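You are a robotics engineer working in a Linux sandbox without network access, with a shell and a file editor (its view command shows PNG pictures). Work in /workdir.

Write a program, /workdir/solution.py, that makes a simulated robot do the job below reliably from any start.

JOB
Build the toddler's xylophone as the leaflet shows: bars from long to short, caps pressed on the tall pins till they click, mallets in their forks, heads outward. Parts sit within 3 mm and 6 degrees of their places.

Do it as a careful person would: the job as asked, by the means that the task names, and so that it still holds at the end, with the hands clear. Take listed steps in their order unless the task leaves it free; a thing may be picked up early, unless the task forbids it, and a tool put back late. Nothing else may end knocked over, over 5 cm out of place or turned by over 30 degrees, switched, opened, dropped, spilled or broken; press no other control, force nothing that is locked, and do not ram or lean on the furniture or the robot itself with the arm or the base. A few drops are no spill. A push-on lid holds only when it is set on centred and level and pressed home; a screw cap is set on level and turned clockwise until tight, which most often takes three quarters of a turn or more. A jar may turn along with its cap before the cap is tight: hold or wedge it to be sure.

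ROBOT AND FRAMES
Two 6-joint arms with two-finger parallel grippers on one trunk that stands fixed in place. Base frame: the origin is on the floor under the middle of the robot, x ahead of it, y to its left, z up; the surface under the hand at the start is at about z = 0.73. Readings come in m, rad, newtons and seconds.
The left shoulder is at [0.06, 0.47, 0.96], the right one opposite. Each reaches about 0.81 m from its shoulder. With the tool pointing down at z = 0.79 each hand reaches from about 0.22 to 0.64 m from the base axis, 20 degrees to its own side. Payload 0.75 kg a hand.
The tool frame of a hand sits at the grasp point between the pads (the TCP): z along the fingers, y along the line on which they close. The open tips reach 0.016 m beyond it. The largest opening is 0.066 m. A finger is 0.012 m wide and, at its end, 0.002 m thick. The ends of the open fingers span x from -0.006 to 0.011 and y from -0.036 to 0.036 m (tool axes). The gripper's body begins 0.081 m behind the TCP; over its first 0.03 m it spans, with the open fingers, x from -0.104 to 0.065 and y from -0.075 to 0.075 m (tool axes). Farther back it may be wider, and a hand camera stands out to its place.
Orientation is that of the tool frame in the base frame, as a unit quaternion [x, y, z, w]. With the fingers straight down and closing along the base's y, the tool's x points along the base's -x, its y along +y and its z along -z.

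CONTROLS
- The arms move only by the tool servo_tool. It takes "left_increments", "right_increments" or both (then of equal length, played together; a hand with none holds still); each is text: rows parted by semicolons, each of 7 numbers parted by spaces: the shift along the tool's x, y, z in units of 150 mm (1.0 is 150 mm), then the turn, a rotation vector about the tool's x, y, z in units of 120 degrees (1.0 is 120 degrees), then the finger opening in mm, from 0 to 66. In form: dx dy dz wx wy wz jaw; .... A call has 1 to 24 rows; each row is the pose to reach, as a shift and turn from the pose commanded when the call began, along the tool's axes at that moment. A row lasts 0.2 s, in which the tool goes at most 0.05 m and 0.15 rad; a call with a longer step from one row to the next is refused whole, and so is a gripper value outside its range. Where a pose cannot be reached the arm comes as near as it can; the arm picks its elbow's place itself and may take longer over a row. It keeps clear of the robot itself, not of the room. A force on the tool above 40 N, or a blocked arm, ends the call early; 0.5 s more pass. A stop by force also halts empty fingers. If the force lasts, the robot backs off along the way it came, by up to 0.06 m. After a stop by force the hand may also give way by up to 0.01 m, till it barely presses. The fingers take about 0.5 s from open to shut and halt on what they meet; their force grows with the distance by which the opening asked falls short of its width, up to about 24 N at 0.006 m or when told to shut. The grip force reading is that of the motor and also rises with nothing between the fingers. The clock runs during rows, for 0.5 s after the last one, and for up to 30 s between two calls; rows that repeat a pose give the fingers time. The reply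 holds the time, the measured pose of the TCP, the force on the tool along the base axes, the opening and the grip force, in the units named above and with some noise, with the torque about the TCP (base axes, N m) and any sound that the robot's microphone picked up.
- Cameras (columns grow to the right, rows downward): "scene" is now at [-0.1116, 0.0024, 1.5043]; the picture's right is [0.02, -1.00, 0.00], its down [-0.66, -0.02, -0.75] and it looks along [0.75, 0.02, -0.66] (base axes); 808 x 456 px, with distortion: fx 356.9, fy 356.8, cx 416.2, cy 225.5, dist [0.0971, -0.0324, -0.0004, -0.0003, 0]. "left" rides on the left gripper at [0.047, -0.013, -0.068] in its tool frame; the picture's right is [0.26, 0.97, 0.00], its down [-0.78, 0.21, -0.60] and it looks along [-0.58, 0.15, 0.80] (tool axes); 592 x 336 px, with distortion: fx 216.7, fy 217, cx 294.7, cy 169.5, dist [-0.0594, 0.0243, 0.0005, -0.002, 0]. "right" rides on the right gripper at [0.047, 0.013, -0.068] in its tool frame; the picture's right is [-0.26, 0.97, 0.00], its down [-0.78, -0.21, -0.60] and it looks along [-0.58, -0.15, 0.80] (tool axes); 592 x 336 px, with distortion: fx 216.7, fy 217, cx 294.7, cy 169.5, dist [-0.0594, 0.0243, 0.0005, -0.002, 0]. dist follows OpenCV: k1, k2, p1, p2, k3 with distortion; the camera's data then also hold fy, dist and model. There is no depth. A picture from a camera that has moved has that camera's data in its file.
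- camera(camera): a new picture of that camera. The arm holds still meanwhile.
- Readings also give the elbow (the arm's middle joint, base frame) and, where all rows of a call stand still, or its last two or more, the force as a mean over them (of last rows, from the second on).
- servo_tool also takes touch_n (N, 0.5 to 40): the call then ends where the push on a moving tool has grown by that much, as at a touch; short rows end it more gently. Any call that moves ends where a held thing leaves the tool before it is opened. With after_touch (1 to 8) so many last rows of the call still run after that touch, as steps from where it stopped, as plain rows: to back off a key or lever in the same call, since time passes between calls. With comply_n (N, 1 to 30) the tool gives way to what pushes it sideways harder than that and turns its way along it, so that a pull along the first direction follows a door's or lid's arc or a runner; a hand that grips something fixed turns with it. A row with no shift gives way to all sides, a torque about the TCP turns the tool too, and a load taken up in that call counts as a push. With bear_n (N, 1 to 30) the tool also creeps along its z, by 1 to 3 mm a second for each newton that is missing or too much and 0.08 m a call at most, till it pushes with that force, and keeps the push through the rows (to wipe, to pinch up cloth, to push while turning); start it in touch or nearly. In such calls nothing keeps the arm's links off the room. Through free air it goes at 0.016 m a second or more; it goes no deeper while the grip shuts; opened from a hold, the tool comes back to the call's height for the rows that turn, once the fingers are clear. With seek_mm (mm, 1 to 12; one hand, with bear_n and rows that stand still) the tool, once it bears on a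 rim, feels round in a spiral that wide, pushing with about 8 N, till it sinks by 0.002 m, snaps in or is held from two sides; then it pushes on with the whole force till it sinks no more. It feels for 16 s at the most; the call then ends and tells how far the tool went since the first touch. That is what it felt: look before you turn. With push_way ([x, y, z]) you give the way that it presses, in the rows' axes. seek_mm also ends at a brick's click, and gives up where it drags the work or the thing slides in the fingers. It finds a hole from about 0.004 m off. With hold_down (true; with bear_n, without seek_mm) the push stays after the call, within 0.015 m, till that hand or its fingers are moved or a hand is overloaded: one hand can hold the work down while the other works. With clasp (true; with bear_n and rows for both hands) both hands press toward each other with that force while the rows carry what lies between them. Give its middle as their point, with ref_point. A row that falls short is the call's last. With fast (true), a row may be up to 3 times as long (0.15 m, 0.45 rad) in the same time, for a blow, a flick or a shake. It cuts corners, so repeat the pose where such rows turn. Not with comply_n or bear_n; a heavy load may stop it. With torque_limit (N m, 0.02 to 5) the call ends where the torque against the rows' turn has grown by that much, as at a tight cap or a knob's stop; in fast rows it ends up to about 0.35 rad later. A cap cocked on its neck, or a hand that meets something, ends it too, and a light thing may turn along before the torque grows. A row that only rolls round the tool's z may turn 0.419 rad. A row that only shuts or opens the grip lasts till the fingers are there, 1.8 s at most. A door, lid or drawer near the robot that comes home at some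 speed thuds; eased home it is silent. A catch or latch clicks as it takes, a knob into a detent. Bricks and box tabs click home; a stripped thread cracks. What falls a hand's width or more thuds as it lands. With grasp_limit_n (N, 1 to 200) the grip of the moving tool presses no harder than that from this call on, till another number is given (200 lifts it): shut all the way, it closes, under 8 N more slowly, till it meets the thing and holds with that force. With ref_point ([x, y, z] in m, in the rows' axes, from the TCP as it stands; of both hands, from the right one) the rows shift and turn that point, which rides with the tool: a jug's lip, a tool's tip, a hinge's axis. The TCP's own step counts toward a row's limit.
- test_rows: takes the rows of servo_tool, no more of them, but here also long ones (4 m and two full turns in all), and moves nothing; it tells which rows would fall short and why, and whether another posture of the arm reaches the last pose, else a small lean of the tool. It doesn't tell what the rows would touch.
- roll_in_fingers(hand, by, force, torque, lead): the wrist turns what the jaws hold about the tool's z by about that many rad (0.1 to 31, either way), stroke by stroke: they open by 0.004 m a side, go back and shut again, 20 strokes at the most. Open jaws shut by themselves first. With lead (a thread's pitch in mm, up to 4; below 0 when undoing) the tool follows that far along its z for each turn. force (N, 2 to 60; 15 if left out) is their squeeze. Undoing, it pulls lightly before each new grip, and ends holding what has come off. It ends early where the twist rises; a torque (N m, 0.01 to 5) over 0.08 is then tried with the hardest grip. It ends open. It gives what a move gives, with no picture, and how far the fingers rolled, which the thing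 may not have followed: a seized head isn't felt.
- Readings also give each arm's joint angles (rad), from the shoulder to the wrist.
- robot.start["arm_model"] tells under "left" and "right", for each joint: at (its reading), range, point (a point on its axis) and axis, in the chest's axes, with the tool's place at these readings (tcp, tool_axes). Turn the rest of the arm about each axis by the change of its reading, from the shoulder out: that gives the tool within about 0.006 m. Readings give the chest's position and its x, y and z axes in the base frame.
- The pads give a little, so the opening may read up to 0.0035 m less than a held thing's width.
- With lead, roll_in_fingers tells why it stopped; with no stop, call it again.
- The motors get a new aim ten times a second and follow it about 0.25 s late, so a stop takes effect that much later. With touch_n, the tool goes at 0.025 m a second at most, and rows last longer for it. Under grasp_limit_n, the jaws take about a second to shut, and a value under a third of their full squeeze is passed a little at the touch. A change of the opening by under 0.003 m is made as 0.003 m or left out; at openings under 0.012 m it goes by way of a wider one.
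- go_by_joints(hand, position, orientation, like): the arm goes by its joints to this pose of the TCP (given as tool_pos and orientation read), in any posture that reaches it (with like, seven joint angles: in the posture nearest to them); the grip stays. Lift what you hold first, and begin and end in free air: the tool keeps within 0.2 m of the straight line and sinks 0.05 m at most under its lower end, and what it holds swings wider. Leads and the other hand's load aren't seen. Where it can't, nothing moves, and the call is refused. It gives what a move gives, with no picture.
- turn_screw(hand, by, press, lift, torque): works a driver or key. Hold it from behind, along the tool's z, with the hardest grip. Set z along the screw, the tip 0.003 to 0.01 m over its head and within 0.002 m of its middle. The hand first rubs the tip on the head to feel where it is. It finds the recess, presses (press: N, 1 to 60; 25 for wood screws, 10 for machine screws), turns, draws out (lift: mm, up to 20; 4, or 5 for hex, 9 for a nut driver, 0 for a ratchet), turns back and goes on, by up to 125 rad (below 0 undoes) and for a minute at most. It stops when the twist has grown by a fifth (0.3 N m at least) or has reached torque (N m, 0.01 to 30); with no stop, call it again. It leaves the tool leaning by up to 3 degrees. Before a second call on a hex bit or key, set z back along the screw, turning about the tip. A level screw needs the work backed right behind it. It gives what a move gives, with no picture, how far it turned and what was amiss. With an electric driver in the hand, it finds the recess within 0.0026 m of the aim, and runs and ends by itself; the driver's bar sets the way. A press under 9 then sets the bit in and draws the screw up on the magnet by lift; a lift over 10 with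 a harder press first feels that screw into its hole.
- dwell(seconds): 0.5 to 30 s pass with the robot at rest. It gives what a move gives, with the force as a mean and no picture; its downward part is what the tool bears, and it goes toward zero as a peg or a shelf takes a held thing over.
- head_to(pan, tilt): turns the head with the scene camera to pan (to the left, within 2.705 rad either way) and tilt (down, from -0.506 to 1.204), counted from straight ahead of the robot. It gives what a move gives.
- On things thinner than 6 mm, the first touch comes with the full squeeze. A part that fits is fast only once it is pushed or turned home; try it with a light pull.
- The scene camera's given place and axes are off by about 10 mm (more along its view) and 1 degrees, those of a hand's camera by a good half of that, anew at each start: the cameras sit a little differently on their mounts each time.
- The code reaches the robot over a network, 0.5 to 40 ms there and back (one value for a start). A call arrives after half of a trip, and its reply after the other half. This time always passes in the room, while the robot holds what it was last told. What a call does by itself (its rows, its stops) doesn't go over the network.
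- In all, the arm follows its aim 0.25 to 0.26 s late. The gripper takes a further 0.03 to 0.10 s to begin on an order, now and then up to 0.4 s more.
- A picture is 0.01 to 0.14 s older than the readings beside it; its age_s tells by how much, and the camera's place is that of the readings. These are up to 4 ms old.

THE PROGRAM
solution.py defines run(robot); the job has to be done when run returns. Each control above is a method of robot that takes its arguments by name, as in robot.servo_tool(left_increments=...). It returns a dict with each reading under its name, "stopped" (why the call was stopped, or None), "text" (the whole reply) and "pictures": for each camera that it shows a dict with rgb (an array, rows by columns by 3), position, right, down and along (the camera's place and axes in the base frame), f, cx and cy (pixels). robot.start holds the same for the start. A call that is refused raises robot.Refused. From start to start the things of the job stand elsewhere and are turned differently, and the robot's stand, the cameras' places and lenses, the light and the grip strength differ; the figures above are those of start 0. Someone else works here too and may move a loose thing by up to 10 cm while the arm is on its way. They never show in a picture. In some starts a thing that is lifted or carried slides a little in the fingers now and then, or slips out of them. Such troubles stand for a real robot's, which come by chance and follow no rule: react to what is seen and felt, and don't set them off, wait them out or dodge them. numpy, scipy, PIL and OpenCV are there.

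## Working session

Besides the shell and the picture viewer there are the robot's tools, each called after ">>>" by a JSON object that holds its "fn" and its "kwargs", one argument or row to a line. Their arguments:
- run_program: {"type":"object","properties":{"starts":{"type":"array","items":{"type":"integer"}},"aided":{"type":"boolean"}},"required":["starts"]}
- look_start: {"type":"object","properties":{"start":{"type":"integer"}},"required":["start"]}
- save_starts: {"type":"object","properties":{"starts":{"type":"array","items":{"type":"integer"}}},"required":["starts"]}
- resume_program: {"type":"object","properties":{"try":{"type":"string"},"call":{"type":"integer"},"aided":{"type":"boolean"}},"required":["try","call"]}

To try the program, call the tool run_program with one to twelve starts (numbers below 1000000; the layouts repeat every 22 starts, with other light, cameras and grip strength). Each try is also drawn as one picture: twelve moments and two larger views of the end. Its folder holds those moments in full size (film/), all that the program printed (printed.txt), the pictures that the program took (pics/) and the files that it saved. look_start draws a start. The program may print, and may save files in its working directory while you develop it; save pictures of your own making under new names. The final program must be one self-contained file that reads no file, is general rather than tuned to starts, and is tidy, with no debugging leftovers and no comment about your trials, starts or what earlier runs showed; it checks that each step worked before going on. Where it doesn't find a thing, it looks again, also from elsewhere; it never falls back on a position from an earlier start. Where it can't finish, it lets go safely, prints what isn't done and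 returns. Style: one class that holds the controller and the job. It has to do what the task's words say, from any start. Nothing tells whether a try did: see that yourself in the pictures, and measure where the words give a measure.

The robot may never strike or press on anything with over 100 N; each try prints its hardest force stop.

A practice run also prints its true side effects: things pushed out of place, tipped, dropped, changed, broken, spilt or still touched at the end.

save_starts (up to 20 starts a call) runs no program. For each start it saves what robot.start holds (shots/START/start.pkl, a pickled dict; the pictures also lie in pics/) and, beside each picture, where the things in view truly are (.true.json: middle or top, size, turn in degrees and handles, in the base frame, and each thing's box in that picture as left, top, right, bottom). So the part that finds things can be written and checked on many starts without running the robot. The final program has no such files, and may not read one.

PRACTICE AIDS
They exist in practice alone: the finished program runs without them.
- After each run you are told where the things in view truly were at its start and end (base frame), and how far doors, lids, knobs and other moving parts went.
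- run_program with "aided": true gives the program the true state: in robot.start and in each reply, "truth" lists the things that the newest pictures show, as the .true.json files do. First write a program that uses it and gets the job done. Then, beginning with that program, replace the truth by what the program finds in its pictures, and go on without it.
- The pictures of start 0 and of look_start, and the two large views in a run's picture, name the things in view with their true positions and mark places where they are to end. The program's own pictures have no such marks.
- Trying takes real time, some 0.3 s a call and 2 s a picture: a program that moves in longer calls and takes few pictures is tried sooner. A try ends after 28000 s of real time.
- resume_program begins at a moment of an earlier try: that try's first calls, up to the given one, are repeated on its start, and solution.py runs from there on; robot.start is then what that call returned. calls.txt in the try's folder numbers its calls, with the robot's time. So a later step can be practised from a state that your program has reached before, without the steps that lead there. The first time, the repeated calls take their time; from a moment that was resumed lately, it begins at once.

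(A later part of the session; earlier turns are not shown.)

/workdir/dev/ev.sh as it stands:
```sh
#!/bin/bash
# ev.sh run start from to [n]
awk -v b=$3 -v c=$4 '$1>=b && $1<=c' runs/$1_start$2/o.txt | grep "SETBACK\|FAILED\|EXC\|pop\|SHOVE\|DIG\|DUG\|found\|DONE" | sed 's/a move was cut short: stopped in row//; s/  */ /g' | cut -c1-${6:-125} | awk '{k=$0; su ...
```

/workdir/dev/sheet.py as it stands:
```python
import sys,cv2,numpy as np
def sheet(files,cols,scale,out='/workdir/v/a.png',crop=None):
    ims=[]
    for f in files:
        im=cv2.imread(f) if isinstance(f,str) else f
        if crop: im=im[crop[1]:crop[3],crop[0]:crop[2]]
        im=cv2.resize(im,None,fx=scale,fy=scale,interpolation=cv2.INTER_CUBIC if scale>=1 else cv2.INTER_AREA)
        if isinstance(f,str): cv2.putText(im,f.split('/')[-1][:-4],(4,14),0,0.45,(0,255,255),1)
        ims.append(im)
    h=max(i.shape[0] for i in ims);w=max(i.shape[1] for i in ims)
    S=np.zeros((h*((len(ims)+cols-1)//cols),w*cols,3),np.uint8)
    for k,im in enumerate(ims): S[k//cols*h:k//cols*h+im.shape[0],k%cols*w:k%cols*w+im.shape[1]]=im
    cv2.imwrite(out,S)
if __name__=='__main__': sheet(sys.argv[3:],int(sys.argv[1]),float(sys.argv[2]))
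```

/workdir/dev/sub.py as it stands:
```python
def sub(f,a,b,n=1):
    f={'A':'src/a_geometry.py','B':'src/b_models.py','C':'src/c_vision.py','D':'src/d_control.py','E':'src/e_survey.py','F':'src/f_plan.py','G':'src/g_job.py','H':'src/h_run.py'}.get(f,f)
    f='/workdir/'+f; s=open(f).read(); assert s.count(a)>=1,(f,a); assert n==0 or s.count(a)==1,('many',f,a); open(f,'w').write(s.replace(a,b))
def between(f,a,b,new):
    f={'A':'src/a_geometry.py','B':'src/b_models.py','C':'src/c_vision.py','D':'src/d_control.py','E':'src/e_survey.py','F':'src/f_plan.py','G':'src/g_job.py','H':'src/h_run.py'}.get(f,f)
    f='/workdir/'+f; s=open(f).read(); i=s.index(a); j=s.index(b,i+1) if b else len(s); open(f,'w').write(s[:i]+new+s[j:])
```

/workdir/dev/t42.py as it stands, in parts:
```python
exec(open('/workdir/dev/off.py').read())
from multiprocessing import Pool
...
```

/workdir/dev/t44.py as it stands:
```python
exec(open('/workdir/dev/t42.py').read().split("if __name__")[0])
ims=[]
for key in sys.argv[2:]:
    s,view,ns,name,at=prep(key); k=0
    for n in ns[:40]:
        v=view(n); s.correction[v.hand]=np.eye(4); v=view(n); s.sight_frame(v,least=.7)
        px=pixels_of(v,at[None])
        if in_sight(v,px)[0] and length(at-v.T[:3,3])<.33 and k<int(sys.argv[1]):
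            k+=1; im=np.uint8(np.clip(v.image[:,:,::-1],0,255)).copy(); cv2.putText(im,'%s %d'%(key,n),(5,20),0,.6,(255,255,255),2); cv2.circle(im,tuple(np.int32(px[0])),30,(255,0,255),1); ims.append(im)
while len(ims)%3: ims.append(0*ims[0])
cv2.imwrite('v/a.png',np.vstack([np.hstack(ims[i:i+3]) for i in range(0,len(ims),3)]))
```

>>> {"fn": "run_program", "kwargs": {
  "starts": [69,70,71,72,73,74,75,76,77,78,79,80]
}}

```text
start 69: the program ran to its end; ended at 1305 s after 792 calls; force stops 0; side effects: none; picture: runs/026_start69/film.png
truly, at the start (base frame, m): xylophone frame middle [0.521, 0.015, 0.766], turned -90.0 degrees; red tone bar middle [0.595, -0.276, 0.744], turned -88.0 degrees; orange tone bar middle [0.595, 0.25, 0.744], turned -93.0 degrees; yellow tone bar middle [0.635, 0.466, 0.744], turned 101.0 degrees; green tone bar middle [0.557, -0.409, 0.744], turned 177.0 degrees; teal tone bar middle [0.595, -0.22, 0.744], turned -88.0 degrees; blue tone bar middle [0.685, 0.38, 0.744], turned 97.0 degrees; purple tone bar middle [0.702, -0.336, 0.744], turned 180.0 degrees; pink tone bar middle [0.595, 0.306, 0.744], turned -91.0 degrees; xylophone mallet middle [0.676, 0.112, 0.755], turned 90.0 degrees; xylophone mallet middle [0.676, -0.083, 0.755], turned -90.0 degrees; pin cap middle [0.389, 0.166, 0.746], turned 56.0 degrees; pin cap middle [0.366, -0.184, 0.737], turned -130.0 degrees; pin cap middle [0.734, 0.332, 0.737], turned 46.0 degrees; pin cap middle [0.604, -0.444, 0.746], turned -109.0 degrees; pin cap middle [0.41, 0.396, 0.746], turned 159.0 degrees
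truly, at the end (base frame, m): xylophone frame middle [0.521, 0.015, 0.766], turned -90.0 degrees; red tone bar middle [0.549, 0.169, 0.778], turned -89.0 degrees; orange tone bar middle [0.549, 0.124, 0.778], turned -90.0 degrees; yellow tone bar middle [0.551, 0.08, 0.778], turned 90.0 degrees; green tone bar middle [0.549, 0.036, 0.778], turned 90.0 degrees; teal tone bar middle [0.549, -0.008, 0.778], turned -90.0 degrees; blue tone bar middle [0.55, -0.052, 0.778], turned 90.0 degrees; purple tone bar middle [0.55, -0.096, 0.778], turned 90.0 degrees; pink tone bar middle [0.55, -0.14, 0.778], turned -90.0 degrees; xylophone mallet middle [0.442, 0.113, 0.769], turned 90.0 degrees; xylophone mallet middle [0.442, -0.084, 0.769], turned -90.0 degrees; pin cap middle [0.588, 0.036, 0.792], turned -51.0 degrees; pin cap middle [0.586, -0.008, 0.792], turned -81.0 degrees; pin cap middle [0.589, 0.08, 0.792], turned 35.0 degrees; pin cap middle [0.581, -0.139, 0.792], turned -117.0 degrees; pin cap middle [0.594, 0.168, 0.792], turned 33.0 degrees
undone 0

start 70: the program ran to its end; ended at 1244 s after 743 calls; force stops 0; side effects: none; picture: runs/026_start70/film.png
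truly, at the start (base frame, m): xylophone frame middle [0.521, -0.035, 0.766], turned -90.0 degrees; red tone bar middle [0.595, -0.326, 0.744], turned -88.0 degrees; orange tone bar middle [0.595, 0.2, 0.744], turned -93.0 degrees; yellow tone bar middle [0.714, 0.272, 0.744], turned -169.0 degrees; green tone bar middle [0.584, -0.425, 0.744], turned -48.0 degrees; teal tone bar middle [0.548, -0.515, 0.735], turned 87.0 degrees; blue tone bar middle [0.577, 0.42, 0.744], turned -91.0 degrees; purple tone bar middle [0.451, -0.453, 0.744], turned -107.0 degrees; pink tone bar middle [0.427, 0.246, 0.744], turned 117.0 degrees; xylophone mallet middle [0.676, 0.062, 0.755], turned 90.0 degrees; xylophone mallet middle [0.675, -0.133, 0.755], turned -90.0 degrees; pin cap middle [0.456, 0.32, 0.746], turned -161.0 degrees; pin cap middle [0.651, -0.277, 0.746], turned -178.0 degrees; pin cap middle [0.366, 0.124, 0.737], turned -39.0 degrees; pin cap middle [0.687, -0.454, 0.746], turned -161.0 degrees; pin cap middle [0.493, 0.355, 0.746], turned 71.0 degrees
truly, at the end (base frame, m): xylophone frame middle [0.521, -0.035, 0.766], turned -90.0 degrees; red tone bar middle [0.547, 0.119, 0.778], turned -88.0 degrees; orange tone bar middle [0.549, 0.075, 0.778], turned -90.0 degrees; yellow tone bar middle [0.549, 0.03, 0.778], turned -90.0 degrees; green tone bar middle [0.549, -0.014, 0.778], turned -90.0 degrees; teal tone bar middle [0.549, -0.058, 0.778], turned -90.0 degrees; blue tone bar middle [0.551, -0.101, 0.778], turned 90.0 degrees; purple tone bar middle [0.551, -0.146, 0.778], turned 90.0 degrees; pink tone bar middle [0.551, -0.189, 0.778], turned 89.0 degrees; xylophone mallet middle [0.44, 0.061, 0.769], turned 90.0 degrees; xylophone mallet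 middle [0.443, -0.134, 0.769], turned -90.0 degrees; pin cap middle [0.588, 0.031, 0.792], turned 59.0 degrees; pin cap middle [0.586, -0.057, 0.792], turned -162.0 degrees; pin cap middle [0.588, -0.013, 0.792], turned 96.0 degrees; pin cap middle [0.582, -0.189, 0.792], turned -146.0 degrees; pin cap middle [0.593, 0.119, 0.792], turned 10.0 degrees
undone 0

start 71: the program ran to its end; ended at 1830 s after 1075 calls; force stops 0; side effects: none; picture: runs/026_start71/film.png
truly, at the start (base frame, m): xylophone frame middle [0.521, -0.035, 0.766], turned -90.0 degrees; red tone bar middle [0.531, -0.504, 0.742], turned 100.0 degrees; orange tone bar middle [0.595, 0.2, 0.744], turned -93.0 degrees; yellow tone bar middle [0.535, 0.378, 0.744], turned -97.0 degrees; green tone bar middle [0.694, -0.352, 0.744], turned 120.0 degrees; teal tone bar middle [0.595, -0.27, 0.744], turned -88.0 degrees; purple tone bar middle [0.555, -0.442, 0.744], turned 96.0 degrees; pink tone bar middle [0.595, 0.256, 0.744], turned -91.0 degrees; xylophone mallet middle [0.676, 0.062, 0.755], turned 90.0 degrees; xylophone mallet middle [0.675, -0.133, 0.755], turned -90.0 degrees; pin cap middle [0.404, 0.341, 0.746], turned 84.0 degrees; pin cap middle [0.399, -0.422, 0.746], turned 65.0 degrees; pin cap middle [0.388, 0.088, 0.746], turned -60.0 degrees; pin cap middle [0.5, -0.249, 0.746], turned -1.0 degrees; pin cap middle [0.438, 0.325, 0.746], turned 4.0 degrees; pin cap middle [0.585, -0.345, 0.746], turned -135.0 degrees
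truly, at the end (base frame, m): xylophone frame middle [0.515, -0.044, 0.766], turned -88.0 degrees; red tone bar middle [0.537, 0.111, 0.778], turned 91.0 degrees; orange tone bar middle [0.539, 0.067, 0.778], turned -88.0 degrees; yellow tone bar middle [0.541, 0.023, 0.778], turned 91.0 degrees; green tone bar middle [0.542, -0.021, 0.778], turned 94.0 degrees; teal tone bar middle [0.546, -0.066, 0.778], turned -88.0 degrees; blue tone bar middle [0.545, -0.108, 0.778], turned 92.0 degrees; purple tone bar middle [0.549, -0.152, 0.778], turned -88.0 degrees; pink tone bar middle [0.55, -0.196, 0.778], turned -88.0 degrees; xylophone mallet middle [0.433, 0.051, 0.769], turned 92.0 degrees; xylophone mallet middle [0.439, -0.144, 0.769], turned -88.0 degrees; pin cap middle [0.582, 0.113, 0.792], turned -108.0 degrees; pin cap middle [0.581, -0.196, 0.792], turned 33.0 degrees; pin cap middle [0.581, 0.025, 0.792], turned -100.0 degrees; pin cap middle [0.581, -0.064, 0.792], turned -92.0 degrees; pin cap middle [0.582, 0.069, 0.792], turned 50.0 degrees
undone 0

start 72: the program ran to its end; ended at 1314 s after 795 calls; force stops 0; side effects: none; picture: runs/026_start72/film.png
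truly, at the start (base frame, m): xylophone frame middle [0.521, -0.035, 0.766], turned -90.0 degrees; red tone bar middle [0.595, -0.326, 0.744], turned -88.0 degrees; orange tone bar middle [0.595, 0.2, 0.744], turned -93.0 degrees; yellow tone bar middle [0.676, 0.369, 0.744], turned 76.0 degrees; green tone bar middle [0.477, -0.461, 0.744], turned 20.0 degrees; teal tone bar middle [0.595, -0.27, 0.744], turned -88.0 degrees; blue tone bar middle [0.385, 0.304, 0.744], turned 72.0 degrees; purple tone bar middle [0.599, -0.419, 0.744], turned -95.0 degrees; pink tone bar middle [0.366, 0.228, 0.743], turned -106.0 degrees; xylophone mallet middle [0.676, 0.063, 0.755], turned 90.0 degrees; xylophone mallet middle [0.676, -0.133, 0.755], turned -90.0 degrees; pin cap middle [0.471, 0.342, 0.746], turned 56.0 degrees; pin cap middle [0.441, -0.244, 0.746], turned 164.0 degrees; pin cap middle [0.526, 0.331, 0.746], turned 84.0 degrees; pin cap middle [0.625, -0.525, 0.737], turned -107.0 degrees; pin cap middle [0.462, 0.388, 0.746], turned 111.0 degrees
truly, at the end (base frame, m): xylophone frame middle [0.521, -0.035, 0.766], turned -90.0 degrees; red tone bar middle [0.549, 0.119, 0.778], turned -90.0 degrees; orange tone bar middle [0.549, 0.075, 0.778], turned -90.0 degrees; yellow tone bar middle [0.55, 0.03, 0.778], turned 90.0 degrees; green tone bar middle [0.55, -0.014, 0.778], turned -90.0 degrees; teal tone bar middle [0.55, -0.058, 0.778], turned -90.0 degrees; blue tone bar middle [0.551, -0.102, 0.778], turned -90.0 degrees; purple tone bar middle [0.551, -0.146, 0.778], turned -90.0 degrees; pink tone bar middle [0.55, -0.189, 0.778], turned 88.0 degrees; xylophone mallet middle [0.442, 0.062, 0.769], turned 90.0 degrees; xylophone mallet middle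 [0.442, -0.133, 0.769], turned -90.0 degrees; pin cap middle [0.589, 0.031, 0.792], turned -98.0 degrees; pin cap middle [0.586, -0.057, 0.792], turned -173.0 degrees; pin cap middle [0.588, -0.013, 0.792], turned 25.0 degrees; pin cap middle [0.581, -0.189, 0.792], turned 147.0 degrees; pin cap middle [0.591, 0.075, 0.792], turned 37.0 degrees
undone 0

start 73: the program ran to its end; ended at 1326 s after 783 calls; force stops 0; side effects: none; picture: runs/026_start73/film.png
truly, at the start (base frame, m): xylophone frame middle [0.521, -0.035, 0.766], turned -90.0 degrees; red tone bar middle [0.381, -0.406, 0.744], turned -146.0 degrees; orange tone bar middle [0.572, 0.292, 0.744], turned -75.0 degrees; yellow tone bar middle [0.652, 0.41, 0.744], turned 73.0 degrees; green tone bar middle [0.631, -0.328, 0.744], turned 14.0 degrees; teal tone bar middle [0.729, -0.335, 0.743], turned -21.0 degrees; blue tone bar middle [0.735, 0.289, 0.743], turned 56.0 degrees; purple tone bar middle [0.64, -0.501, 0.744], turned 9.0 degrees; pink tone bar middle [0.423, 0.332, 0.744], turned 132.0 degrees; xylophone mallet middle [0.676, 0.063, 0.755], turned 90.0 degrees; xylophone mallet middle [0.676, -0.133, 0.755], turned -90.0 degrees; pin cap middle [0.369, 0.078, 0.737], turned 18.0 degrees; pin cap middle [0.513, -0.329, 0.746], turned 60.0 degrees; pin cap middle [0.506, 0.416, 0.746], turned -115.0 degrees; pin cap middle [0.431, -0.311, 0.746], turned 0.0 degrees; pin cap middle [0.537, 0.203, 0.746], turned -81.0 degrees
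truly, at the end (base frame, m): xylophone frame middle [0.521, -0.035, 0.766], turned -90.0 degrees; red tone bar middle [0.549, 0.119, 0.778], turned 90.0 degrees; orange tone bar middle [0.55, 0.074, 0.778], turned -90.0 degrees; yellow tone bar middle [0.549, 0.031, 0.778], turned 90.0 degrees; green tone bar middle [0.549, -0.014, 0.778], turned 90.0 degrees; teal tone bar middle [0.55, -0.058, 0.778], turned -90.0 degrees; blue tone bar middle [0.55, -0.102, 0.778], turned 90.0 degrees; purple tone bar middle [0.55, -0.146, 0.778], turned 90.0 degrees; pink tone bar middle [0.551, -0.189, 0.778], turned -90.0 degrees; xylophone mallet middle [0.441, 0.063, 0.769], turned 90.0 degrees; xylophone mallet middle [0.442, -0.134, 0.769], turned -90.0 degrees; pin cap middle [0.588, -0.013, 0.792], turned 154.0 degrees; pin cap middle [0.582, -0.145, 0.792], turned 163.0 degrees; pin cap middle [0.594, 0.119, 0.792], turned -161.0 degrees; pin cap middle [0.584, -0.101, 0.792], turned 90.0 degrees; pin cap middle [0.589, 0.031, 0.792], turned -43.0 degrees
undone 0

start 74: the program ran to its end; ended at 1175 s after 700 calls; force stops 0; side effects: none; picture: runs/026_start74/film.png
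truly, at the start (base frame, m): xylophone frame middle [0.521, -0.035, 0.766], turned -90.0 degrees; red tone bar middle [0.652, -0.388, 0.744], turned -99.0 degrees; orange tone bar middle [0.595, 0.2, 0.744], turned -93.0 degrees; yellow tone bar middle [0.422, 0.343, 0.744], turned -7.0 degrees; green tone bar middle [0.372, -0.304, 0.742], turned 11.0 degrees; teal tone bar middle [0.57, -0.255, 0.744], turned -82.0 degrees; blue tone bar middle [0.562, 0.412, 0.744], turned -33.0 degrees; purple tone bar middle [0.589, -0.506, 0.743], turned -133.0 degrees; pink tone bar middle [0.595, 0.256, 0.744], turned -91.0 degrees; xylophone mallet middle [0.676, 0.063, 0.755], turned 90.0 degrees; xylophone mallet middle [0.676, -0.133, 0.755], turned -90.0 degrees; pin cap middle [0.681, 0.388, 0.746], turned 81.0 degrees; pin cap middle [0.494, -0.398, 0.746], turned -94.0 degrees; pin cap middle [0.696, 0.209, 0.746], turned 37.0 degrees; pin cap middle [0.462, -0.355, 0.746], turned 145.0 degrees; pin cap middle [0.674, 0.35, 0.746], turned -61.0 degrees
truly, at the end (base frame, m): xylophone frame middle [0.521, -0.035, 0.766], turned -90.0 degrees; red tone bar middle [0.55, 0.119, 0.778], turned -91.0 degrees; orange tone bar middle [0.55, 0.074, 0.778], turned -90.0 degrees; yellow tone bar middle [0.55, 0.03, 0.778], turned 90.0 degrees; green tone bar middle [0.549, -0.013, 0.778], turned -90.0 degrees; teal tone bar middle [0.55, -0.058, 0.778], turned 89.0 degrees; blue tone bar middle [0.549, -0.102, 0.778], turned -90.0 degrees; purple tone bar middle [0.551, -0.146, 0.778], turned -90.0 degrees; pink tone bar middle [0.55, -0.189, 0.778], turned -90.0 degrees; xylophone mallet middle [0.636, 0.069, 0.775], turned 105.0 degrees; xylophone mallet middle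 [0.676, -0.133, 0.755], turned -90.0 degrees; pin cap middle [0.594, 0.119, 0.792], turned 109.0 degrees; pin cap middle [0.582, -0.145, 0.792], turned 48.0 degrees; pin cap middle [0.588, -0.013, 0.792], turned 51.0 degrees; pin cap middle [0.584, -0.101, 0.792], turned -109.0 degrees; pin cap middle [0.591, 0.075, 0.792], turned -134.0 degrees
undone 2

start 75: the program ran to its end; ended at 1155 s after 704 calls; force stops 0; side effects: none; picture: runs/026_start75/film.png
truly, at the start (base frame, m): xylophone frame middle [0.521, 0.015, 0.766], turned -90.0 degrees; red tone bar middle [0.445, -0.366, 0.744], turned 136.0 degrees; orange tone bar middle [0.595, 0.25, 0.744], turned -93.0 degrees; yellow tone bar middle [0.672, 0.446, 0.744], turned 68.0 degrees; green tone bar middle [0.595, -0.332, 0.744], turned -91.0 degrees; teal tone bar middle [0.595, -0.22, 0.744], turned -88.0 degrees; blue tone bar middle [0.427, 0.357, 0.744], turned -3.0 degrees; purple tone bar middle [0.602, -0.412, 0.744], turned -107.0 degrees; pink tone bar middle [0.542, 0.348, 0.744], turned 38.0 degrees; xylophone mallet middle [0.676, 0.113, 0.755], turned 90.0 degrees; xylophone mallet middle [0.676, -0.083, 0.755], turned -90.0 degrees; pin cap middle [0.386, 0.271, 0.746], turned -8.0 degrees; pin cap middle [0.706, -0.23, 0.746], turned 170.0 degrees; pin cap middle [0.68, 0.341, 0.746], turned 0.0 degrees; pin cap middle [0.697, -0.265, 0.746], turned -98.0 degrees; pin cap middle [0.575, 0.462, 0.746], turned 30.0 degrees
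truly, at the end (base frame, m): xylophone frame middle [0.521, 0.015, 0.766], turned -90.0 degrees; red tone bar middle [0.55, 0.168, 0.778], turned -90.0 degrees; orange tone bar middle [0.55, 0.125, 0.778], turned -90.0 degrees; yellow tone bar middle [0.549, 0.08, 0.778], turned 90.0 degrees; green tone bar middle [0.549, 0.037, 0.778], turned -90.0 degrees; teal tone bar middle [0.549, -0.008, 0.778], turned -90.0 degrees; blue tone bar middle [0.55, -0.051, 0.778], turned 88.0 degrees; purple tone bar middle [0.549, -0.096, 0.778], turned -90.0 degrees; pink tone bar middle [0.55, -0.14, 0.778], turned 89.0 degrees; xylophone mallet middle [0.631, 0.122, 0.749], turned 91.0 degrees; xylophone mallet middle [0.675, -0.083, 0.755], turned -90.0 degrees; pin cap middle [0.588, 0.037, 0.792], turned 56.0 degrees; pin cap middle [0.584, -0.051, 0.792], turned -132.0 degrees; pin cap middle [0.589, 0.081, 0.792], turned 15.0 degrees; pin cap middle [0.582, -0.095, 0.792], turned -120.0 degrees; pin cap middle [0.594, 0.169, 0.792], turned -19.0 degrees
undone 2

start 76: the program ran to its end; ended at 1268 s after 762 calls; force stops 0; side effects: none; picture: runs/026_start76/film.png
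truly, at the start (base frame, m): xylophone frame middle [0.521, -0.035, 0.766], turned -90.0 degrees; red tone bar middle [0.595, -0.326, 0.744], turned -88.0 degrees; orange tone bar middle [0.381, 0.247, 0.744], turned 8.0 degrees; yellow tone bar middle [0.62, 0.382, 0.744], turned -69.0 degrees; green tone bar middle [0.373, -0.244, 0.742], turned 9.0 degrees; teal tone bar middle [0.414, -0.391, 0.744], turned 55.0 degrees; blue tone bar middle [0.595, 0.256, 0.744], turned 101.0 degrees; purple tone bar middle [0.546, -0.509, 0.741], turned 80.0 degrees; pink tone bar middle [0.49, 0.402, 0.744], turned -179.0 degrees; xylophone mallet middle [0.676, 0.063, 0.755], turned 90.0 degrees; xylophone mallet middle [0.676, -0.133, 0.755], turned -90.0 degrees; pin cap middle [0.369, 0.149, 0.737], turned -96.0 degrees; pin cap middle [0.707, -0.29, 0.746], turned 35.0 degrees; pin cap middle [0.382, 0.101, 0.746], turned 94.0 degrees; pin cap middle [0.496, -0.402, 0.746], turned -169.0 degrees; pin cap middle [0.734, 0.253, 0.737], turned -72.0 degrees
truly, at the end (base frame, m): xylophone frame middle [0.524, -0.036, 0.766], turned -90.0 degrees; red tone bar middle [0.551, 0.118, 0.778], turned -90.0 degrees; orange tone bar middle [0.551, 0.074, 0.778], turned 90.0 degrees; yellow tone bar middle [0.552, 0.03, 0.778], turned 90.0 degrees; green tone bar middle [0.552, -0.015, 0.778], turned -90.0 degrees; teal tone bar middle [0.552, -0.059, 0.778], turned 91.0 degrees; blue tone bar middle [0.554, -0.102, 0.778], turned 91.0 degrees; purple tone bar middle [0.554, -0.146, 0.778], turned 91.0 degrees; pink tone bar middle [0.552, -0.19, 0.778], turned 89.0 degrees; xylophone mallet middle [0.444, 0.061, 0.769], turned 90.0 degrees; xylophone mallet middle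 [0.624, -0.117, 0.749], turned -94.0 degrees; pin cap middle [0.591, 0.03, 0.792], turned -123.0 degrees; pin cap middle [0.588, -0.058, 0.792], turned 67.0 degrees; pin cap middle [0.59, -0.014, 0.792], turned 84.0 degrees; pin cap middle [0.585, -0.146, 0.792], turned 115.0 degrees; pin cap middle [0.593, 0.074, 0.792], turned -133.0 degrees
undone 1

start 77: the program ran to its end; ended at 1169 s after 727 calls; force stops 0; side effects: none; picture: runs/026_start77/film.png
truly, at the start (base frame, m): xylophone frame middle [0.521, 0.015, 0.766], turned -90.0 degrees; red tone bar middle [0.595, -0.276, 0.744], turned -88.0 degrees; orange tone bar middle [0.595, 0.25, 0.744], turned -93.0 degrees; yellow tone bar middle [0.563, 0.448, 0.744], turned -90.0 degrees; green tone bar middle [0.593, -0.44, 0.744], turned -89.0 degrees; teal tone bar middle [0.595, -0.22, 0.744], turned -88.0 degrees; blue tone bar middle [0.595, 0.362, 0.744], turned -93.0 degrees; purple tone bar middle [0.451, -0.383, 0.744], turned 45.0 degrees; pink tone bar middle [0.595, 0.306, 0.744], turned -91.0 degrees; xylophone mallet middle [0.676, 0.112, 0.755], turned 90.0 degrees; xylophone mallet middle [0.676, -0.083, 0.755], turned -90.0 degrees; pin cap middle [0.444, 0.334, 0.746], turned 162.0 degrees; pin cap middle [0.338, -0.369, 0.738], turned 114.0 degrees; pin cap middle [0.471, 0.403, 0.746], turned 7.0 degrees; pin cap middle [0.562, -0.392, 0.746], turned -19.0 degrees; pin cap middle [0.468, 0.285, 0.746], turned 81.0 degrees
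truly, at the end (base frame, m): xylophone frame middle [0.522, 0.015, 0.766], turned -90.0 degrees; red tone bar middle [0.55, 0.168, 0.778], turned -90.0 degrees; orange tone bar middle [0.55, 0.124, 0.778], turned -90.0 degrees; yellow tone bar middle [0.55, 0.08, 0.778], turned 90.0 degrees; green tone bar middle [0.551, 0.036, 0.778], turned -90.0 degrees; teal tone bar middle [0.55, -0.008, 0.778], turned -90.0 degrees; blue tone bar middle [0.551, -0.052, 0.778], turned -90.0 degrees; purple tone bar middle [0.551, -0.096, 0.778], turned -90.0 degrees; pink tone bar middle [0.551, -0.14, 0.778], turned -90.0 degrees; xylophone mallet middle [0.443, 0.112, 0.769], turned 90.0 degrees; xylophone mallet middle [0.443, -0.085, 0.769], turned -90.0 degrees; pin cap middle [0.592, 0.125, 0.792], turned -122.0 degrees; pin cap middle [0.584, -0.051, 0.792], turned 63.0 degrees; pin cap middle [0.595, 0.169, 0.792], turned -70.0 degrees; pin cap middle [0.581, -0.139, 0.792], turned 25.0 degrees; pin cap middle [0.59, 0.081, 0.792], turned 79.0 degrees
undone 0

start 78: the program ran to its end; ended at 1314 s after 820 calls; force stops 0; side effects: none; picture: runs/026_start78/film.png
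truly, at the start (base frame, m): xylophone frame middle [0.521, -0.035, 0.766], turned -90.0 degrees; red tone bar middle [0.595, -0.326, 0.744], turned -88.0 degrees; orange tone bar middle [0.595, 0.2, 0.744], turned -93.0 degrees; yellow tone bar middle [0.539, 0.374, 0.744], turned 178.0 degrees; green tone bar middle [0.441, -0.434, 0.744], turned -174.0 degrees; teal tone bar middle [0.595, -0.27, 0.744], turned -88.0 degrees; blue tone bar middle [0.711, 0.319, 0.744], turned 17.0 degrees; purple tone bar middle [0.561, -0.496, 0.744], turned -171.0 degrees; pink tone bar middle [0.618, 0.291, 0.744], turned -12.0 degrees; xylophone mallet middle [0.676, 0.062, 0.755], turned 90.0 degrees; xylophone mallet middle [0.675, -0.133, 0.755], turned -90.0 degrees; pin cap middle [0.347, 0.031, 0.737], turned 55.0 degrees; pin cap middle [0.709, -0.362, 0.746], turned 4.0 degrees; pin cap middle [0.49, 0.214, 0.746], turned -155.0 degrees; pin cap middle [0.626, -0.479, 0.746], turned -161.0 degrees; pin cap middle [0.389, 0.0, 0.746], turned 91.0 degrees
truly, at the end (base frame, m): xylophone frame middle [0.521, -0.036, 0.766], turned -90.0 degrees; red tone bar middle [0.549, 0.118, 0.778], turned -90.0 degrees; orange tone bar middle [0.549, 0.074, 0.778], turned -90.0 degrees; yellow tone bar middle [0.549, 0.03, 0.778], turned 89.0 degrees; green tone bar middle [0.549, -0.014, 0.778], turned -90.0 degrees; teal tone bar middle [0.55, -0.058, 0.778], turned -90.0 degrees; blue tone bar middle [0.549, -0.102, 0.778], turned -90.0 degrees; purple tone bar middle [0.55, -0.145, 0.778], turned -90.0 degrees; pink tone bar middle [0.55, -0.189, 0.778], turned 91.0 degrees; xylophone mallet middle [0.442, 0.062, 0.769], turned 90.0 degrees; xylophone mallet middle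 [0.442, -0.135, 0.769], turned -90.0 degrees; pin cap middle [0.589, 0.03, 0.792], turned 4.0 degrees; pin cap middle [0.581, -0.146, 0.792], turned 19.0 degrees; pin cap middle [0.591, 0.074, 0.792], turned -84.0 degrees; pin cap middle [0.581, -0.19, 0.792], turned 136.0 degrees; pin cap middle [0.588, -0.014, 0.792], turned 123.0 degrees
undone 0

start 79: the program ran to its end; ended at 294 s after 161 calls; force stops 0; side effects: none; picture: runs/026_start79/film.png
truly, at the start (base frame, m): xylophone frame middle [0.521, -0.035, 0.766], turned -90.0 degrees; red tone bar middle [0.401, -0.393, 0.744], turned -93.0 degrees; orange tone bar middle [0.679, 0.211, 0.744], turned -90.0 degrees; yellow tone bar middle [0.58, 0.401, 0.744], turned -132.0 degrees; green tone bar middle [0.595, -0.382, 0.744], turned -91.0 degrees; teal tone bar middle [0.566, -0.27, 0.744], turned -100.0 degrees; blue tone bar middle [0.441, 0.379, 0.744], turned 105.0 degrees; purple tone bar middle [0.595, -0.512, 0.735], turned -90.0 degrees; pink tone bar middle [0.595, 0.256, 0.744], turned -91.0 degrees; xylophone mallet middle [0.676, 0.063, 0.755], turned 90.0 degrees; xylophone mallet middle [0.676, -0.133, 0.755], turned -90.0 degrees; pin cap middle [0.369, 0.167, 0.737], turned -55.0 degrees; pin cap middle [0.418, -0.351, 0.746], turned -47.0 degrees; pin cap middle [0.368, -0.274, 0.737], turned 32.0 degrees; pin cap middle [0.401, 0.005, 0.746], turned -31.0 degrees; pin cap middle [0.468, -0.329, 0.746], turned 74.0 degrees
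truly, at the end (base frame, m): xylophone frame middle [0.521, -0.035, 0.766], turned -90.0 degrees; red tone bar middle [0.551, 0.119, 0.778], turned 90.0 degrees; orange tone bar middle [0.524, 0.09, 0.786], turned -3.0 degrees; yellow tone bar middle [0.58, 0.401, 0.744], turned -132.0 degrees; green tone bar middle [0.595, -0.382, 0.744], turned -91.0 degrees; teal tone bar middle [0.566, -0.27, 0.744], turned -100.0 degrees; blue tone bar middle [0.441, 0.379, 0.744], turned 105.0 degrees; purple tone bar middle [0.595, -0.512, 0.735], turned -90.0 degrees; pink tone bar middle [0.595, 0.256, 0.744], turned -91.0 degrees; xylophone mallet middle [0.676, 0.063, 0.755], turned 90.0 degrees; xylophone mallet middle [0.676, -0.133, 0.755], turned -90.0 degrees; pin cap middle [0.369, 0.167, 0.737], turned -55.0 degrees; pin cap middle [0.418, -0.351, 0.746], turned -47.0 degrees; pin cap middle [0.665, 0.403, 0.746], turned 32.0 degrees; pin cap middle [0.368, -0.274, 0.737], turned 32.0 degrees; pin cap middle [0.401, 0.005, 0.746], turned -31.0 degrees
undone 17

start 80: the program ran to its end; ended at 1550 s after 920 calls; force stops 0; side effects: none; picture: runs/026_start80/film.png
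truly, at the start (base frame, m): xylophone frame middle [0.521, -0.035, 0.766], turned -90.0 degrees; red tone bar middle [0.439, -0.448, 0.744], turned -23.0 degrees; orange tone bar middle [0.496, 0.24, 0.744], turned -173.0 degrees; yellow tone bar middle [0.366, 0.187, 0.742], turned 153.0 degrees; green tone bar middle [0.564, -0.379, 0.744], turned 174.0 degrees; teal tone bar middle [0.595, -0.27, 0.744], turned -88.0 degrees; blue tone bar middle [0.592, 0.226, 0.744], turned -148.0 degrees; purple tone bar middle [0.672, -0.469, 0.744], turned -179.0 degrees; pink tone bar middle [0.742, 0.254, 0.735], turned -175.0 degrees; xylophone mallet middle [0.676, 0.062, 0.755], turned 90.0 degrees; xylophone mallet middle [0.675, -0.133, 0.755], turned -90.0 degrees; pin cap middle [0.469, 0.376, 0.746], turned 60.0 degrees; pin cap middle [0.469, -0.304, 0.746], turned -57.0 degrees; pin cap middle [0.697, 0.352, 0.746], turned 169.0 degrees; pin cap middle [0.52, -0.31, 0.746], turned -37.0 degrees; pin cap middle [0.431, 0.293, 0.746], turned 158.0 degrees
truly, at the end (base frame, m): xylophone frame middle [0.521, -0.035, 0.766], turned -90.0 degrees; red tone bar middle [0.55, 0.118, 0.778], turned -90.0 degrees; orange tone bar middle [0.55, 0.074, 0.778], turned 90.0 degrees; yellow tone bar middle [0.55, 0.03, 0.778], turned -90.0 degrees; green tone bar middle [0.549, -0.014, 0.778], turned 90.0 degrees; teal tone bar middle [0.549, -0.058, 0.778], turned -90.0 degrees; blue tone bar middle [0.551, -0.102, 0.778], turned -90.0 degrees; purple tone bar middle [0.55, -0.146, 0.778], turned -90.0 degrees; pink tone bar middle [0.549, -0.19, 0.778], turned 90.0 degrees; xylophone mallet middle [0.441, 0.062, 0.769], turned 90.0 degrees; xylophone mallet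 middle [0.441, -0.131, 0.769], turned -90.0 degrees; pin cap middle [0.594, 0.118, 0.792], turned 75.0 degrees; pin cap middle [0.584, -0.102, 0.792], turned 40.0 degrees; pin cap middle [0.591, 0.074, 0.792], turned 126.0 degrees; pin cap middle [0.582, -0.146, 0.792], turned -21.0 degrees; pin cap middle [0.589, 0.03, 0.792], turned -51.0 degrees
undone 0
```

```bash
cd /workdir; for s in 74 75 76 79; do echo == $s; n=$(grep DROP runs/026_start$s/o.txt | tail -1 | cut -d' ' -f1); dev/ev.sh 026 $s $n 9999 9 190; done; echo; grep -n "red bar" runs/026_start70/o.txt | cut -c1-170; grep -c DROP runs/026*/o.txt | tr '\n' ' '
```

```text
== 74
636 1037 SETBACK DROP mallet row 4 of 10 at [-28.7 165.1 114.6]
641 1046 found mallet [646.1 152. 13.4 4.2 -3.9 94.4] 0.75 101
644 1053 found mallet [615.8 112.4 18.3 -0.9 0.7 112.5] 0.80 36
644 1053 SETBACK the mallet isn't as it was
647 1060 found mallet [635.4 152.8 12.7 2.7 -2.3 97.6] 0.61 83
647 1060 SETBACK the mallet isn't as it was
650 1067 found mallet [604.7 117.5 28.7 0. -0. 122.2] 0.76 31
650 1067 SETBACK the mallet isn't as it was
656 1078 found mallet [647.2 152.9 13.7 3.7 -3.6 93.6] 0.75 100
== 75
638 1033 SETBACK DROP mallet row 3 of 10 at [ 30.6 150. 111.6]
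643 1042 found mallet [630.5 190.8 14.6 -0. -0. -2.3] 0.71 41
645 1045 SETBACK the mallet isn't as it was
647 1047 found mallet [630.3 190.8 14.7 -0. -0. -2.9] 0.71 32
650 1055 SETBACK the mallet isn't as it was
653 1062 found mallet [630.1 190.5 15.2 0. 0. -2.1] 0.66 45
655 1065 SETBACK the mallet isn't as it was
659 1070 found mallet [630.3 190.6 14.8 -0. 0. -3. ] 0.69 31
661 1074 SETBACK the mallet isn't as it was
== 76
709 1169 SETBACK DROP mallet row 5 of 11 at [ -34.2 -164.5 115.3]
715 1178 found mallet [ 658.6 -186.6 11.8 -0. -0. -81.7] 0.91 126
718 1185 SHOVE mallet right [ 656.6 -185.7 11.4 -1.9 -2.2 -83.3] [ 652.4 -154.6 32.5] az 60 tilt 35 xz 0.57 way [ -0.6 -61. 0. ] end [ 656.3 -220.7 13. -2. -2.2 -83.3]
731 1213 found mallet [ 621.1 -187.6 10.8 -2.2 -2. -94. ] 0.96 109
733 1216 SETBACK no hand can take the mallet there
761 1265 FAILED the right mallet
== 79
109 184 SETBACK DROP orange bar row 6 of 9 at [ 34. 108.8 80.3]
123 211 found orange bar [ 513.9 87.1 46. -3.7 -90.2 -155. ] 0.94 118
126 230 found orange bar [517.4 89.7 29.6 0.4 119.8 132.1] 0.75 92
126 230 SETBACK the orange bar isn't as it was
128 232 SETBACK no hand can take the orange bar there
152 268 SHOVE orange bar left [499.8 93.7 57. -0.9 127.7 123.3] [533.5 77.7 78.5] az -90 tilt 25 xz 0.42 way [ 1.1 51. 0. ] end [ 500. 120.1 53.5 -0. -0. -167. ]
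154 276 SETBACK the orange bar isn't as it was
160 288 found orange bar [516.4 91.5 45.8 1.5 125.1 127.9] 0.86 140
160 288 FAILED the orange bar

31:39 58 found red bar [ 591.3 -326.7    6.    -0.     0.1    2.1] 0.99 169
49:39 58 route red bar right rest [ 280.   -60.    -3.5   -0.     0.  -105. ] cost 1.13 [ 588.  -326.8   18.9] az 2 tilt 20 xz 0.34 lee 0.29
50:41 72   check red bar [ 593.2 -326.6    6.3   -0.    -0.     2.1] d [1.9 0.1 0.2] 1.00 134
51:45 79   check red bar [ 593.4 -326.8    6.1    0.3   -0.1    2.1] d [ 0.2 -0.3 -0.2] 1.00 128
53:48 83 route red bar right rest [ 280.   -60.    -3.5    0.    -0.  -105. ] cost 1.08 [280.8 -56.9   9.8] az -105 tilt 20 xz 0.34 lee 0.26
55:54 94 route red bar left final cost 0.01 [282.4 -56.1   7.7] az -105 tilt 30 xz 0.50 lee 0.34
56:57 102   check red bar [ 280.   -59.5   -4.7    0.    -0.  -105.1] d [-1.1  1.6 -1.2] 0.98 166
57:61 108   check red bar [ 280.1  -59.4   -4.2   -0.7    0.4 -105.1] d [0.1 0.1 0.5] 0.99 145
59:64 113 route red bar left final cost 0.00 [542.9 119.4  50.9] az 0 tilt 30 xz 0.50 lee 0.36
72:83 144   verify red bar [0.  0.6 0.6 0.  0.9 0.2] 0.88 111
73:83 144 DONE the red bar
225:344 574   verify red bar [0.5 0.3 0.8 0.5 0.3 1.5] 0.96 144
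399:611 1031 DONE the red bar's cap
419:639 1073   verify red bar [0.5 0.4 0.5 0.5 0.4 1. ] 0.94 134
501:739 1237   verify red bar [0.6 1.1 0.7 0.6 0.8 0.8] 0.99 147
runs/026_start69/o.txt:5 runs/026_start70/o.txt:6 runs/026_start71/o.txt:7 runs/026_start72/o.txt:7 runs/026_start73/o.txt:4 runs/026_start74/o.txt:4 runs/026_start75/o.txt:4 runs/026_start76/o.txt:5 runs/026_start77/o.txt:7 runs/026_start78/o.txt:5 runs/026_start79/o.txt:1 runs/026_start80/o.txt:4 
```

```bash
cd /workdir; ls runs/026_start70 runs/026_start70/film; tail -3 runs/026_start70/printed.txt; ls runs/026_start70/d | tail -30 | tr '\n' ' '; awk '$1>=738' runs/026_start70/o.txt | cut -c1-150 | head -30
```

```text
runs/026_start70:
calls.txt
d
film
film.png
log.pkl
o.txt
pics
printed.txt
s
solution.py

runs/026_start70/film:
00_0s.png
01_35s.png
02_102s.png
03_148s.png
04_205s.png
05_293s.png
06_453s.png
07_622s.png
08_766s.png
09_899s.png
10_1108s.png
11_1244s.png
undone 0
676_check.jpg 680_check.jpg 685_frame.jpg 685_held.jpg 687_frame.jpg 687_held.jpg 689_frame.jpg 689_held.jpg 691_frame.jpg 691_held.jpg 694_frame.jpg 694_verify.jpg 698_check.jpg 702_check.jpg 714_frame.jpg 716_frame.jpg 719_check.jpg 723_check.jpg 728_frame.jpg 728_held.jpg 731_frame.jpg 731_held.jpg 733_frame.jpg 733_held.jpg 736_frame.jpg 736_verify.jpg 739_frame.jpg 739_verify.jpg 742_frame.jpg 742_verify.jpg 739 1237   frame 739 0.93 548 [511.6 -36.2   0.4] corr [-0.  -0.4 -0.4] sd [0.1 0.1 0.1]
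739 1237   verify red bar [0.6 1.1 0.7 0.6 0.8 0.8] 0.99 147
739 1237   verify orange bar [0.2 0.3 0.1 0.2 0.3 0.5] 0.99 138
739 1237   verify yellow bar [0.2 0.3 0.3 0.2 0.8 0.8] 1.00 131
739 1237   verify green bar [0.5 0.6 0.2 0.5 0.5 0.5] 1.00 122
739 1237   verify cap [0.  0.6 0.3] 1.00 58
739 1237   verify cap [0.1 0.4 0.1] 1.00 58
739 1237   verify cap [0.2 0.4 0.4] 1.00 58
739 1237   verify cap [0.7 0.1 0.9] 0.91 53
739 1237   verify mallet [0.7 0.  1.7 0.7 0.  1.2] 0.94 134
742 1242   frame 742 0.88 458 [511.7 -36.1   0.5] corr [-0.4 -0.2  0. ] sd [0.1 0.1 0.1]
742 1242   verify teal bar [0.3 0.8 0.1 0.3 0.7 0.2] 0.95 119
742 1242   verify blue bar [1.1 0.  0.1 1.1 0.2 0. ] 1.00 121
742 1242   verify purple bar [0.8 1.  0.3 0.8 0.8 0.2] 0.99 90
742 1242   verify pink bar [0.6 1.4 0.7 0.6 1.5 0.8] 0.80 40
742 1242   verify cap [0.  0.1 0.3] 1.00 58
742 1242   verify cap [0.1 0.1 0.2] 1.00 58
742 1242   verify cap [0.1 0.1 0.2] 1.00 58
742 1242   verify cap [0.4 0.2 0.3] 1.00 58
742 1242   verify mallet [0.3 0.5 1.7 0.  0.5 0.8] 0.93 85
742 1242 undone []
743 1244 real 1264 s, in calls 1174 s
```

```bash
cd /workdir; python3 - <<'EOF'
import sys; sys.path.insert(0,'/workdir/dev')
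from sub import *
sub('dev/t42.py',"CASES={","CASES={'m74':('026_start74',636,700,'mallet',(617,140,30)),'m75':('026_start75',638,704,'mallet',(630,190,13)),'m76':('026_start76',731,761,'mallet',(621,-188,12)),'o79':('026_start79',109,160,'orange bar',(516,90,47)),")
EOF
python3 dev/t44.py 3 m74 m75 o79
```

```text
(no output)
```

View /workdir/v/a.png

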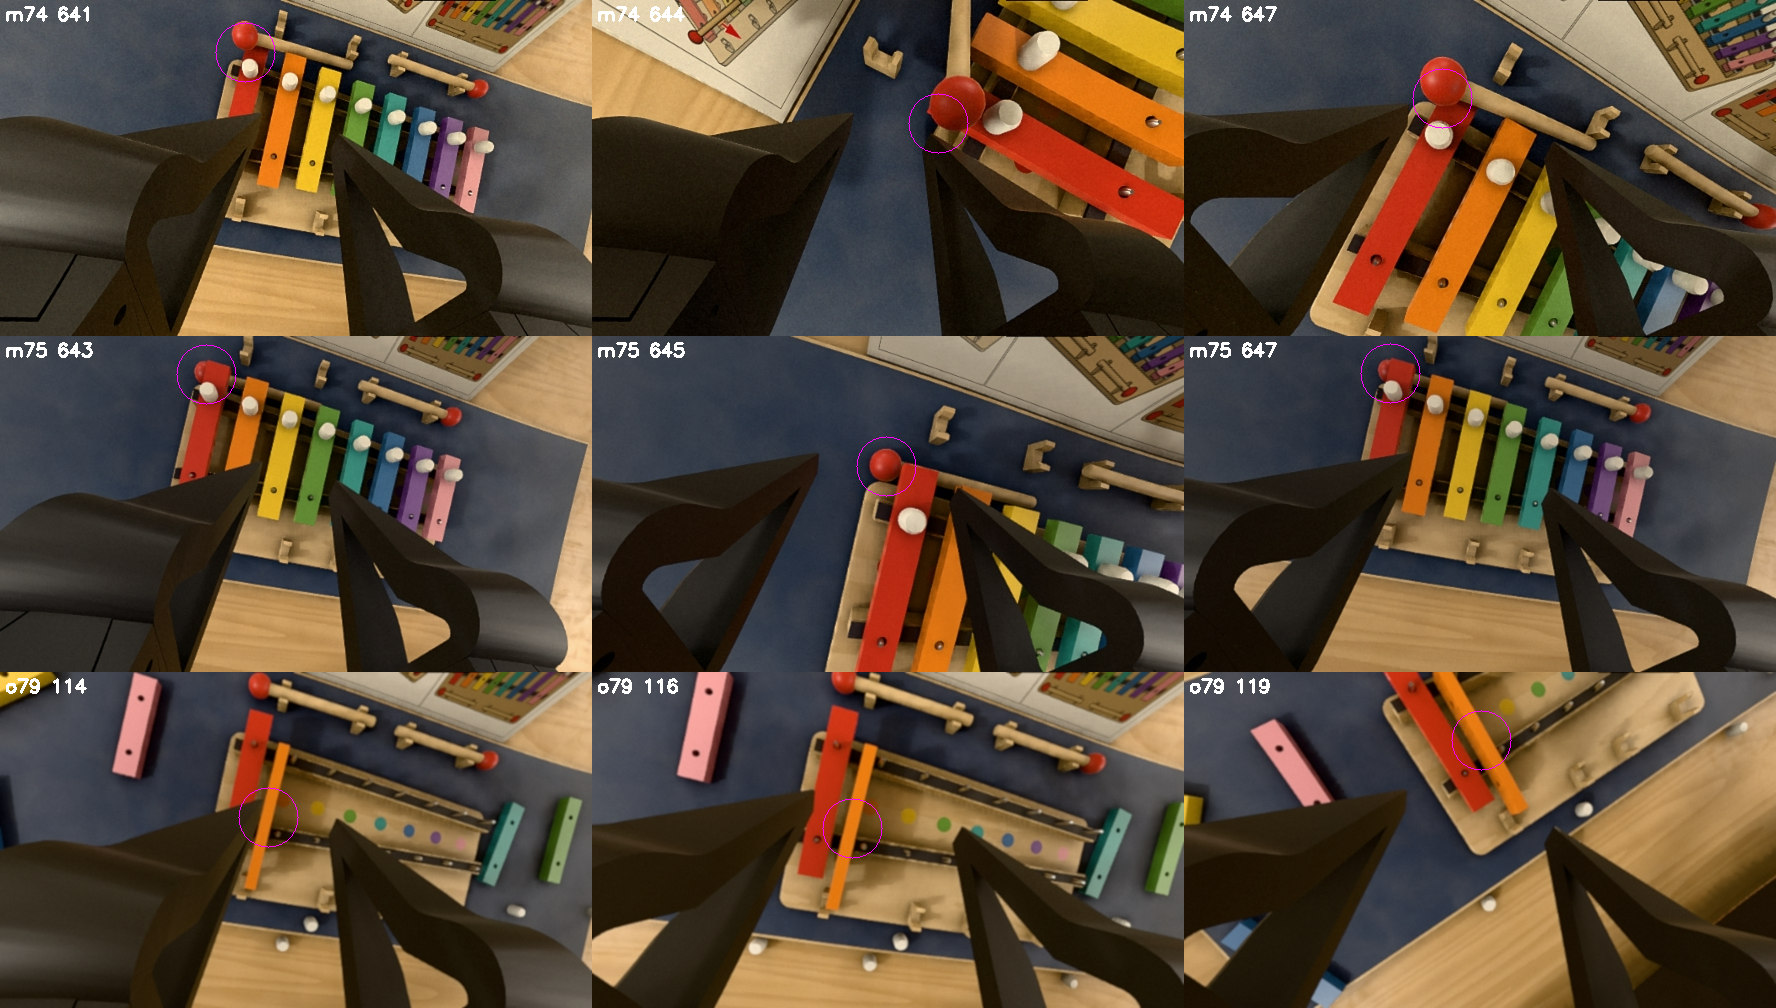

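```bash
cd /workdir; awk '$1>=123 && $1<=130' runs/026_start79/o.txt | cut -c1-170; awk '$1>=715 && $1<=735' runs/026_start76/o.txt | grep -v frame | cut -c1-170; ls runs/026_start79/d | awk -F_ '$1>=123 && $1<=160' | tr '\n' ' '; python3 dev/sheet.py 2 0.7 runs/026_start79/d/126_check.jpg runs/026_start79/d/128_check.jpg runs/026_start76/d/718_check.jpg runs/026_start76/d/733_check.jpg
```

```text
123 211   frame 123 0.90 368 [509.4 -33.8   0. ] corr [0.3 0.2 0. ] sd [0.  0.1 0.2]
123 211 found orange bar [ 513.9   87.1   46.    -3.7  -90.2 -155. ] 0.94 118
126 230   check orange bar None
126 230 found orange bar [517.4  89.7  29.6   0.4 119.8 132.1] 0.75 92
126 230 SETBACK the orange bar isn't as it was
128 232   check orange bar [519.6  91.9  41.3   0.5 123.6 128.4] d [ 2.3  2.2 11.7] 0.85 128
128 232 SETBACK no hand can take the orange bar there
715 1178 found mallet [ 658.6 -186.6   11.8   -0.    -0.   -81.7] 0.91 126
718 1185   check mallet [ 656.6 -185.7   11.4   -1.9   -2.2  -83.3] d [-1.9  0.9 -0.4] 0.98 160
718 1185 SHOVE mallet right [ 656.6 -185.7   11.4   -1.9   -2.2  -83.3] [ 652.4 -154.6   32.5] az 60 tilt 35 xz 0.57 way [ -0.6 -61.    0. ] end [ 656.3 -220.7   13.    -
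720 1189   check mallet [ 656.8 -188.4   12.4   -1.5   -1.7  -83.1] d [ 0.2 -2.7  1. ] 1.00 86
731 1213 found mallet [ 621.1 -187.6   10.8   -2.2   -2.   -94. ] 0.96 109
733 1216   check mallet [ 620.2 -188.8   12.2   -1.    -0.9  -93.8] d [-0.9 -1.2  1. ] 0.99 66
733 1216 SETBACK no hand can take the mallet there
735 1218   check mallet [ 620.7 -188.6   11.1   -0.2   -0.2  -93.5] d [ 0.5  0.2 -1. ] 0.93 62
735 1218 SETBACK no hand can take the mallet there
123_frame.jpg 126_check.jpg 128_check.jpg 131_check.jpg 134_check.jpg 136_check.jpg 138_check.jpg 140_check.jpg 142_check.jpg 144_check.jpg 147_check.jpg 150_check.jpg 152_check.jpg 154_check.jpg 156_check.jpg 158_frame.jpg 160_frame.jpg 
```

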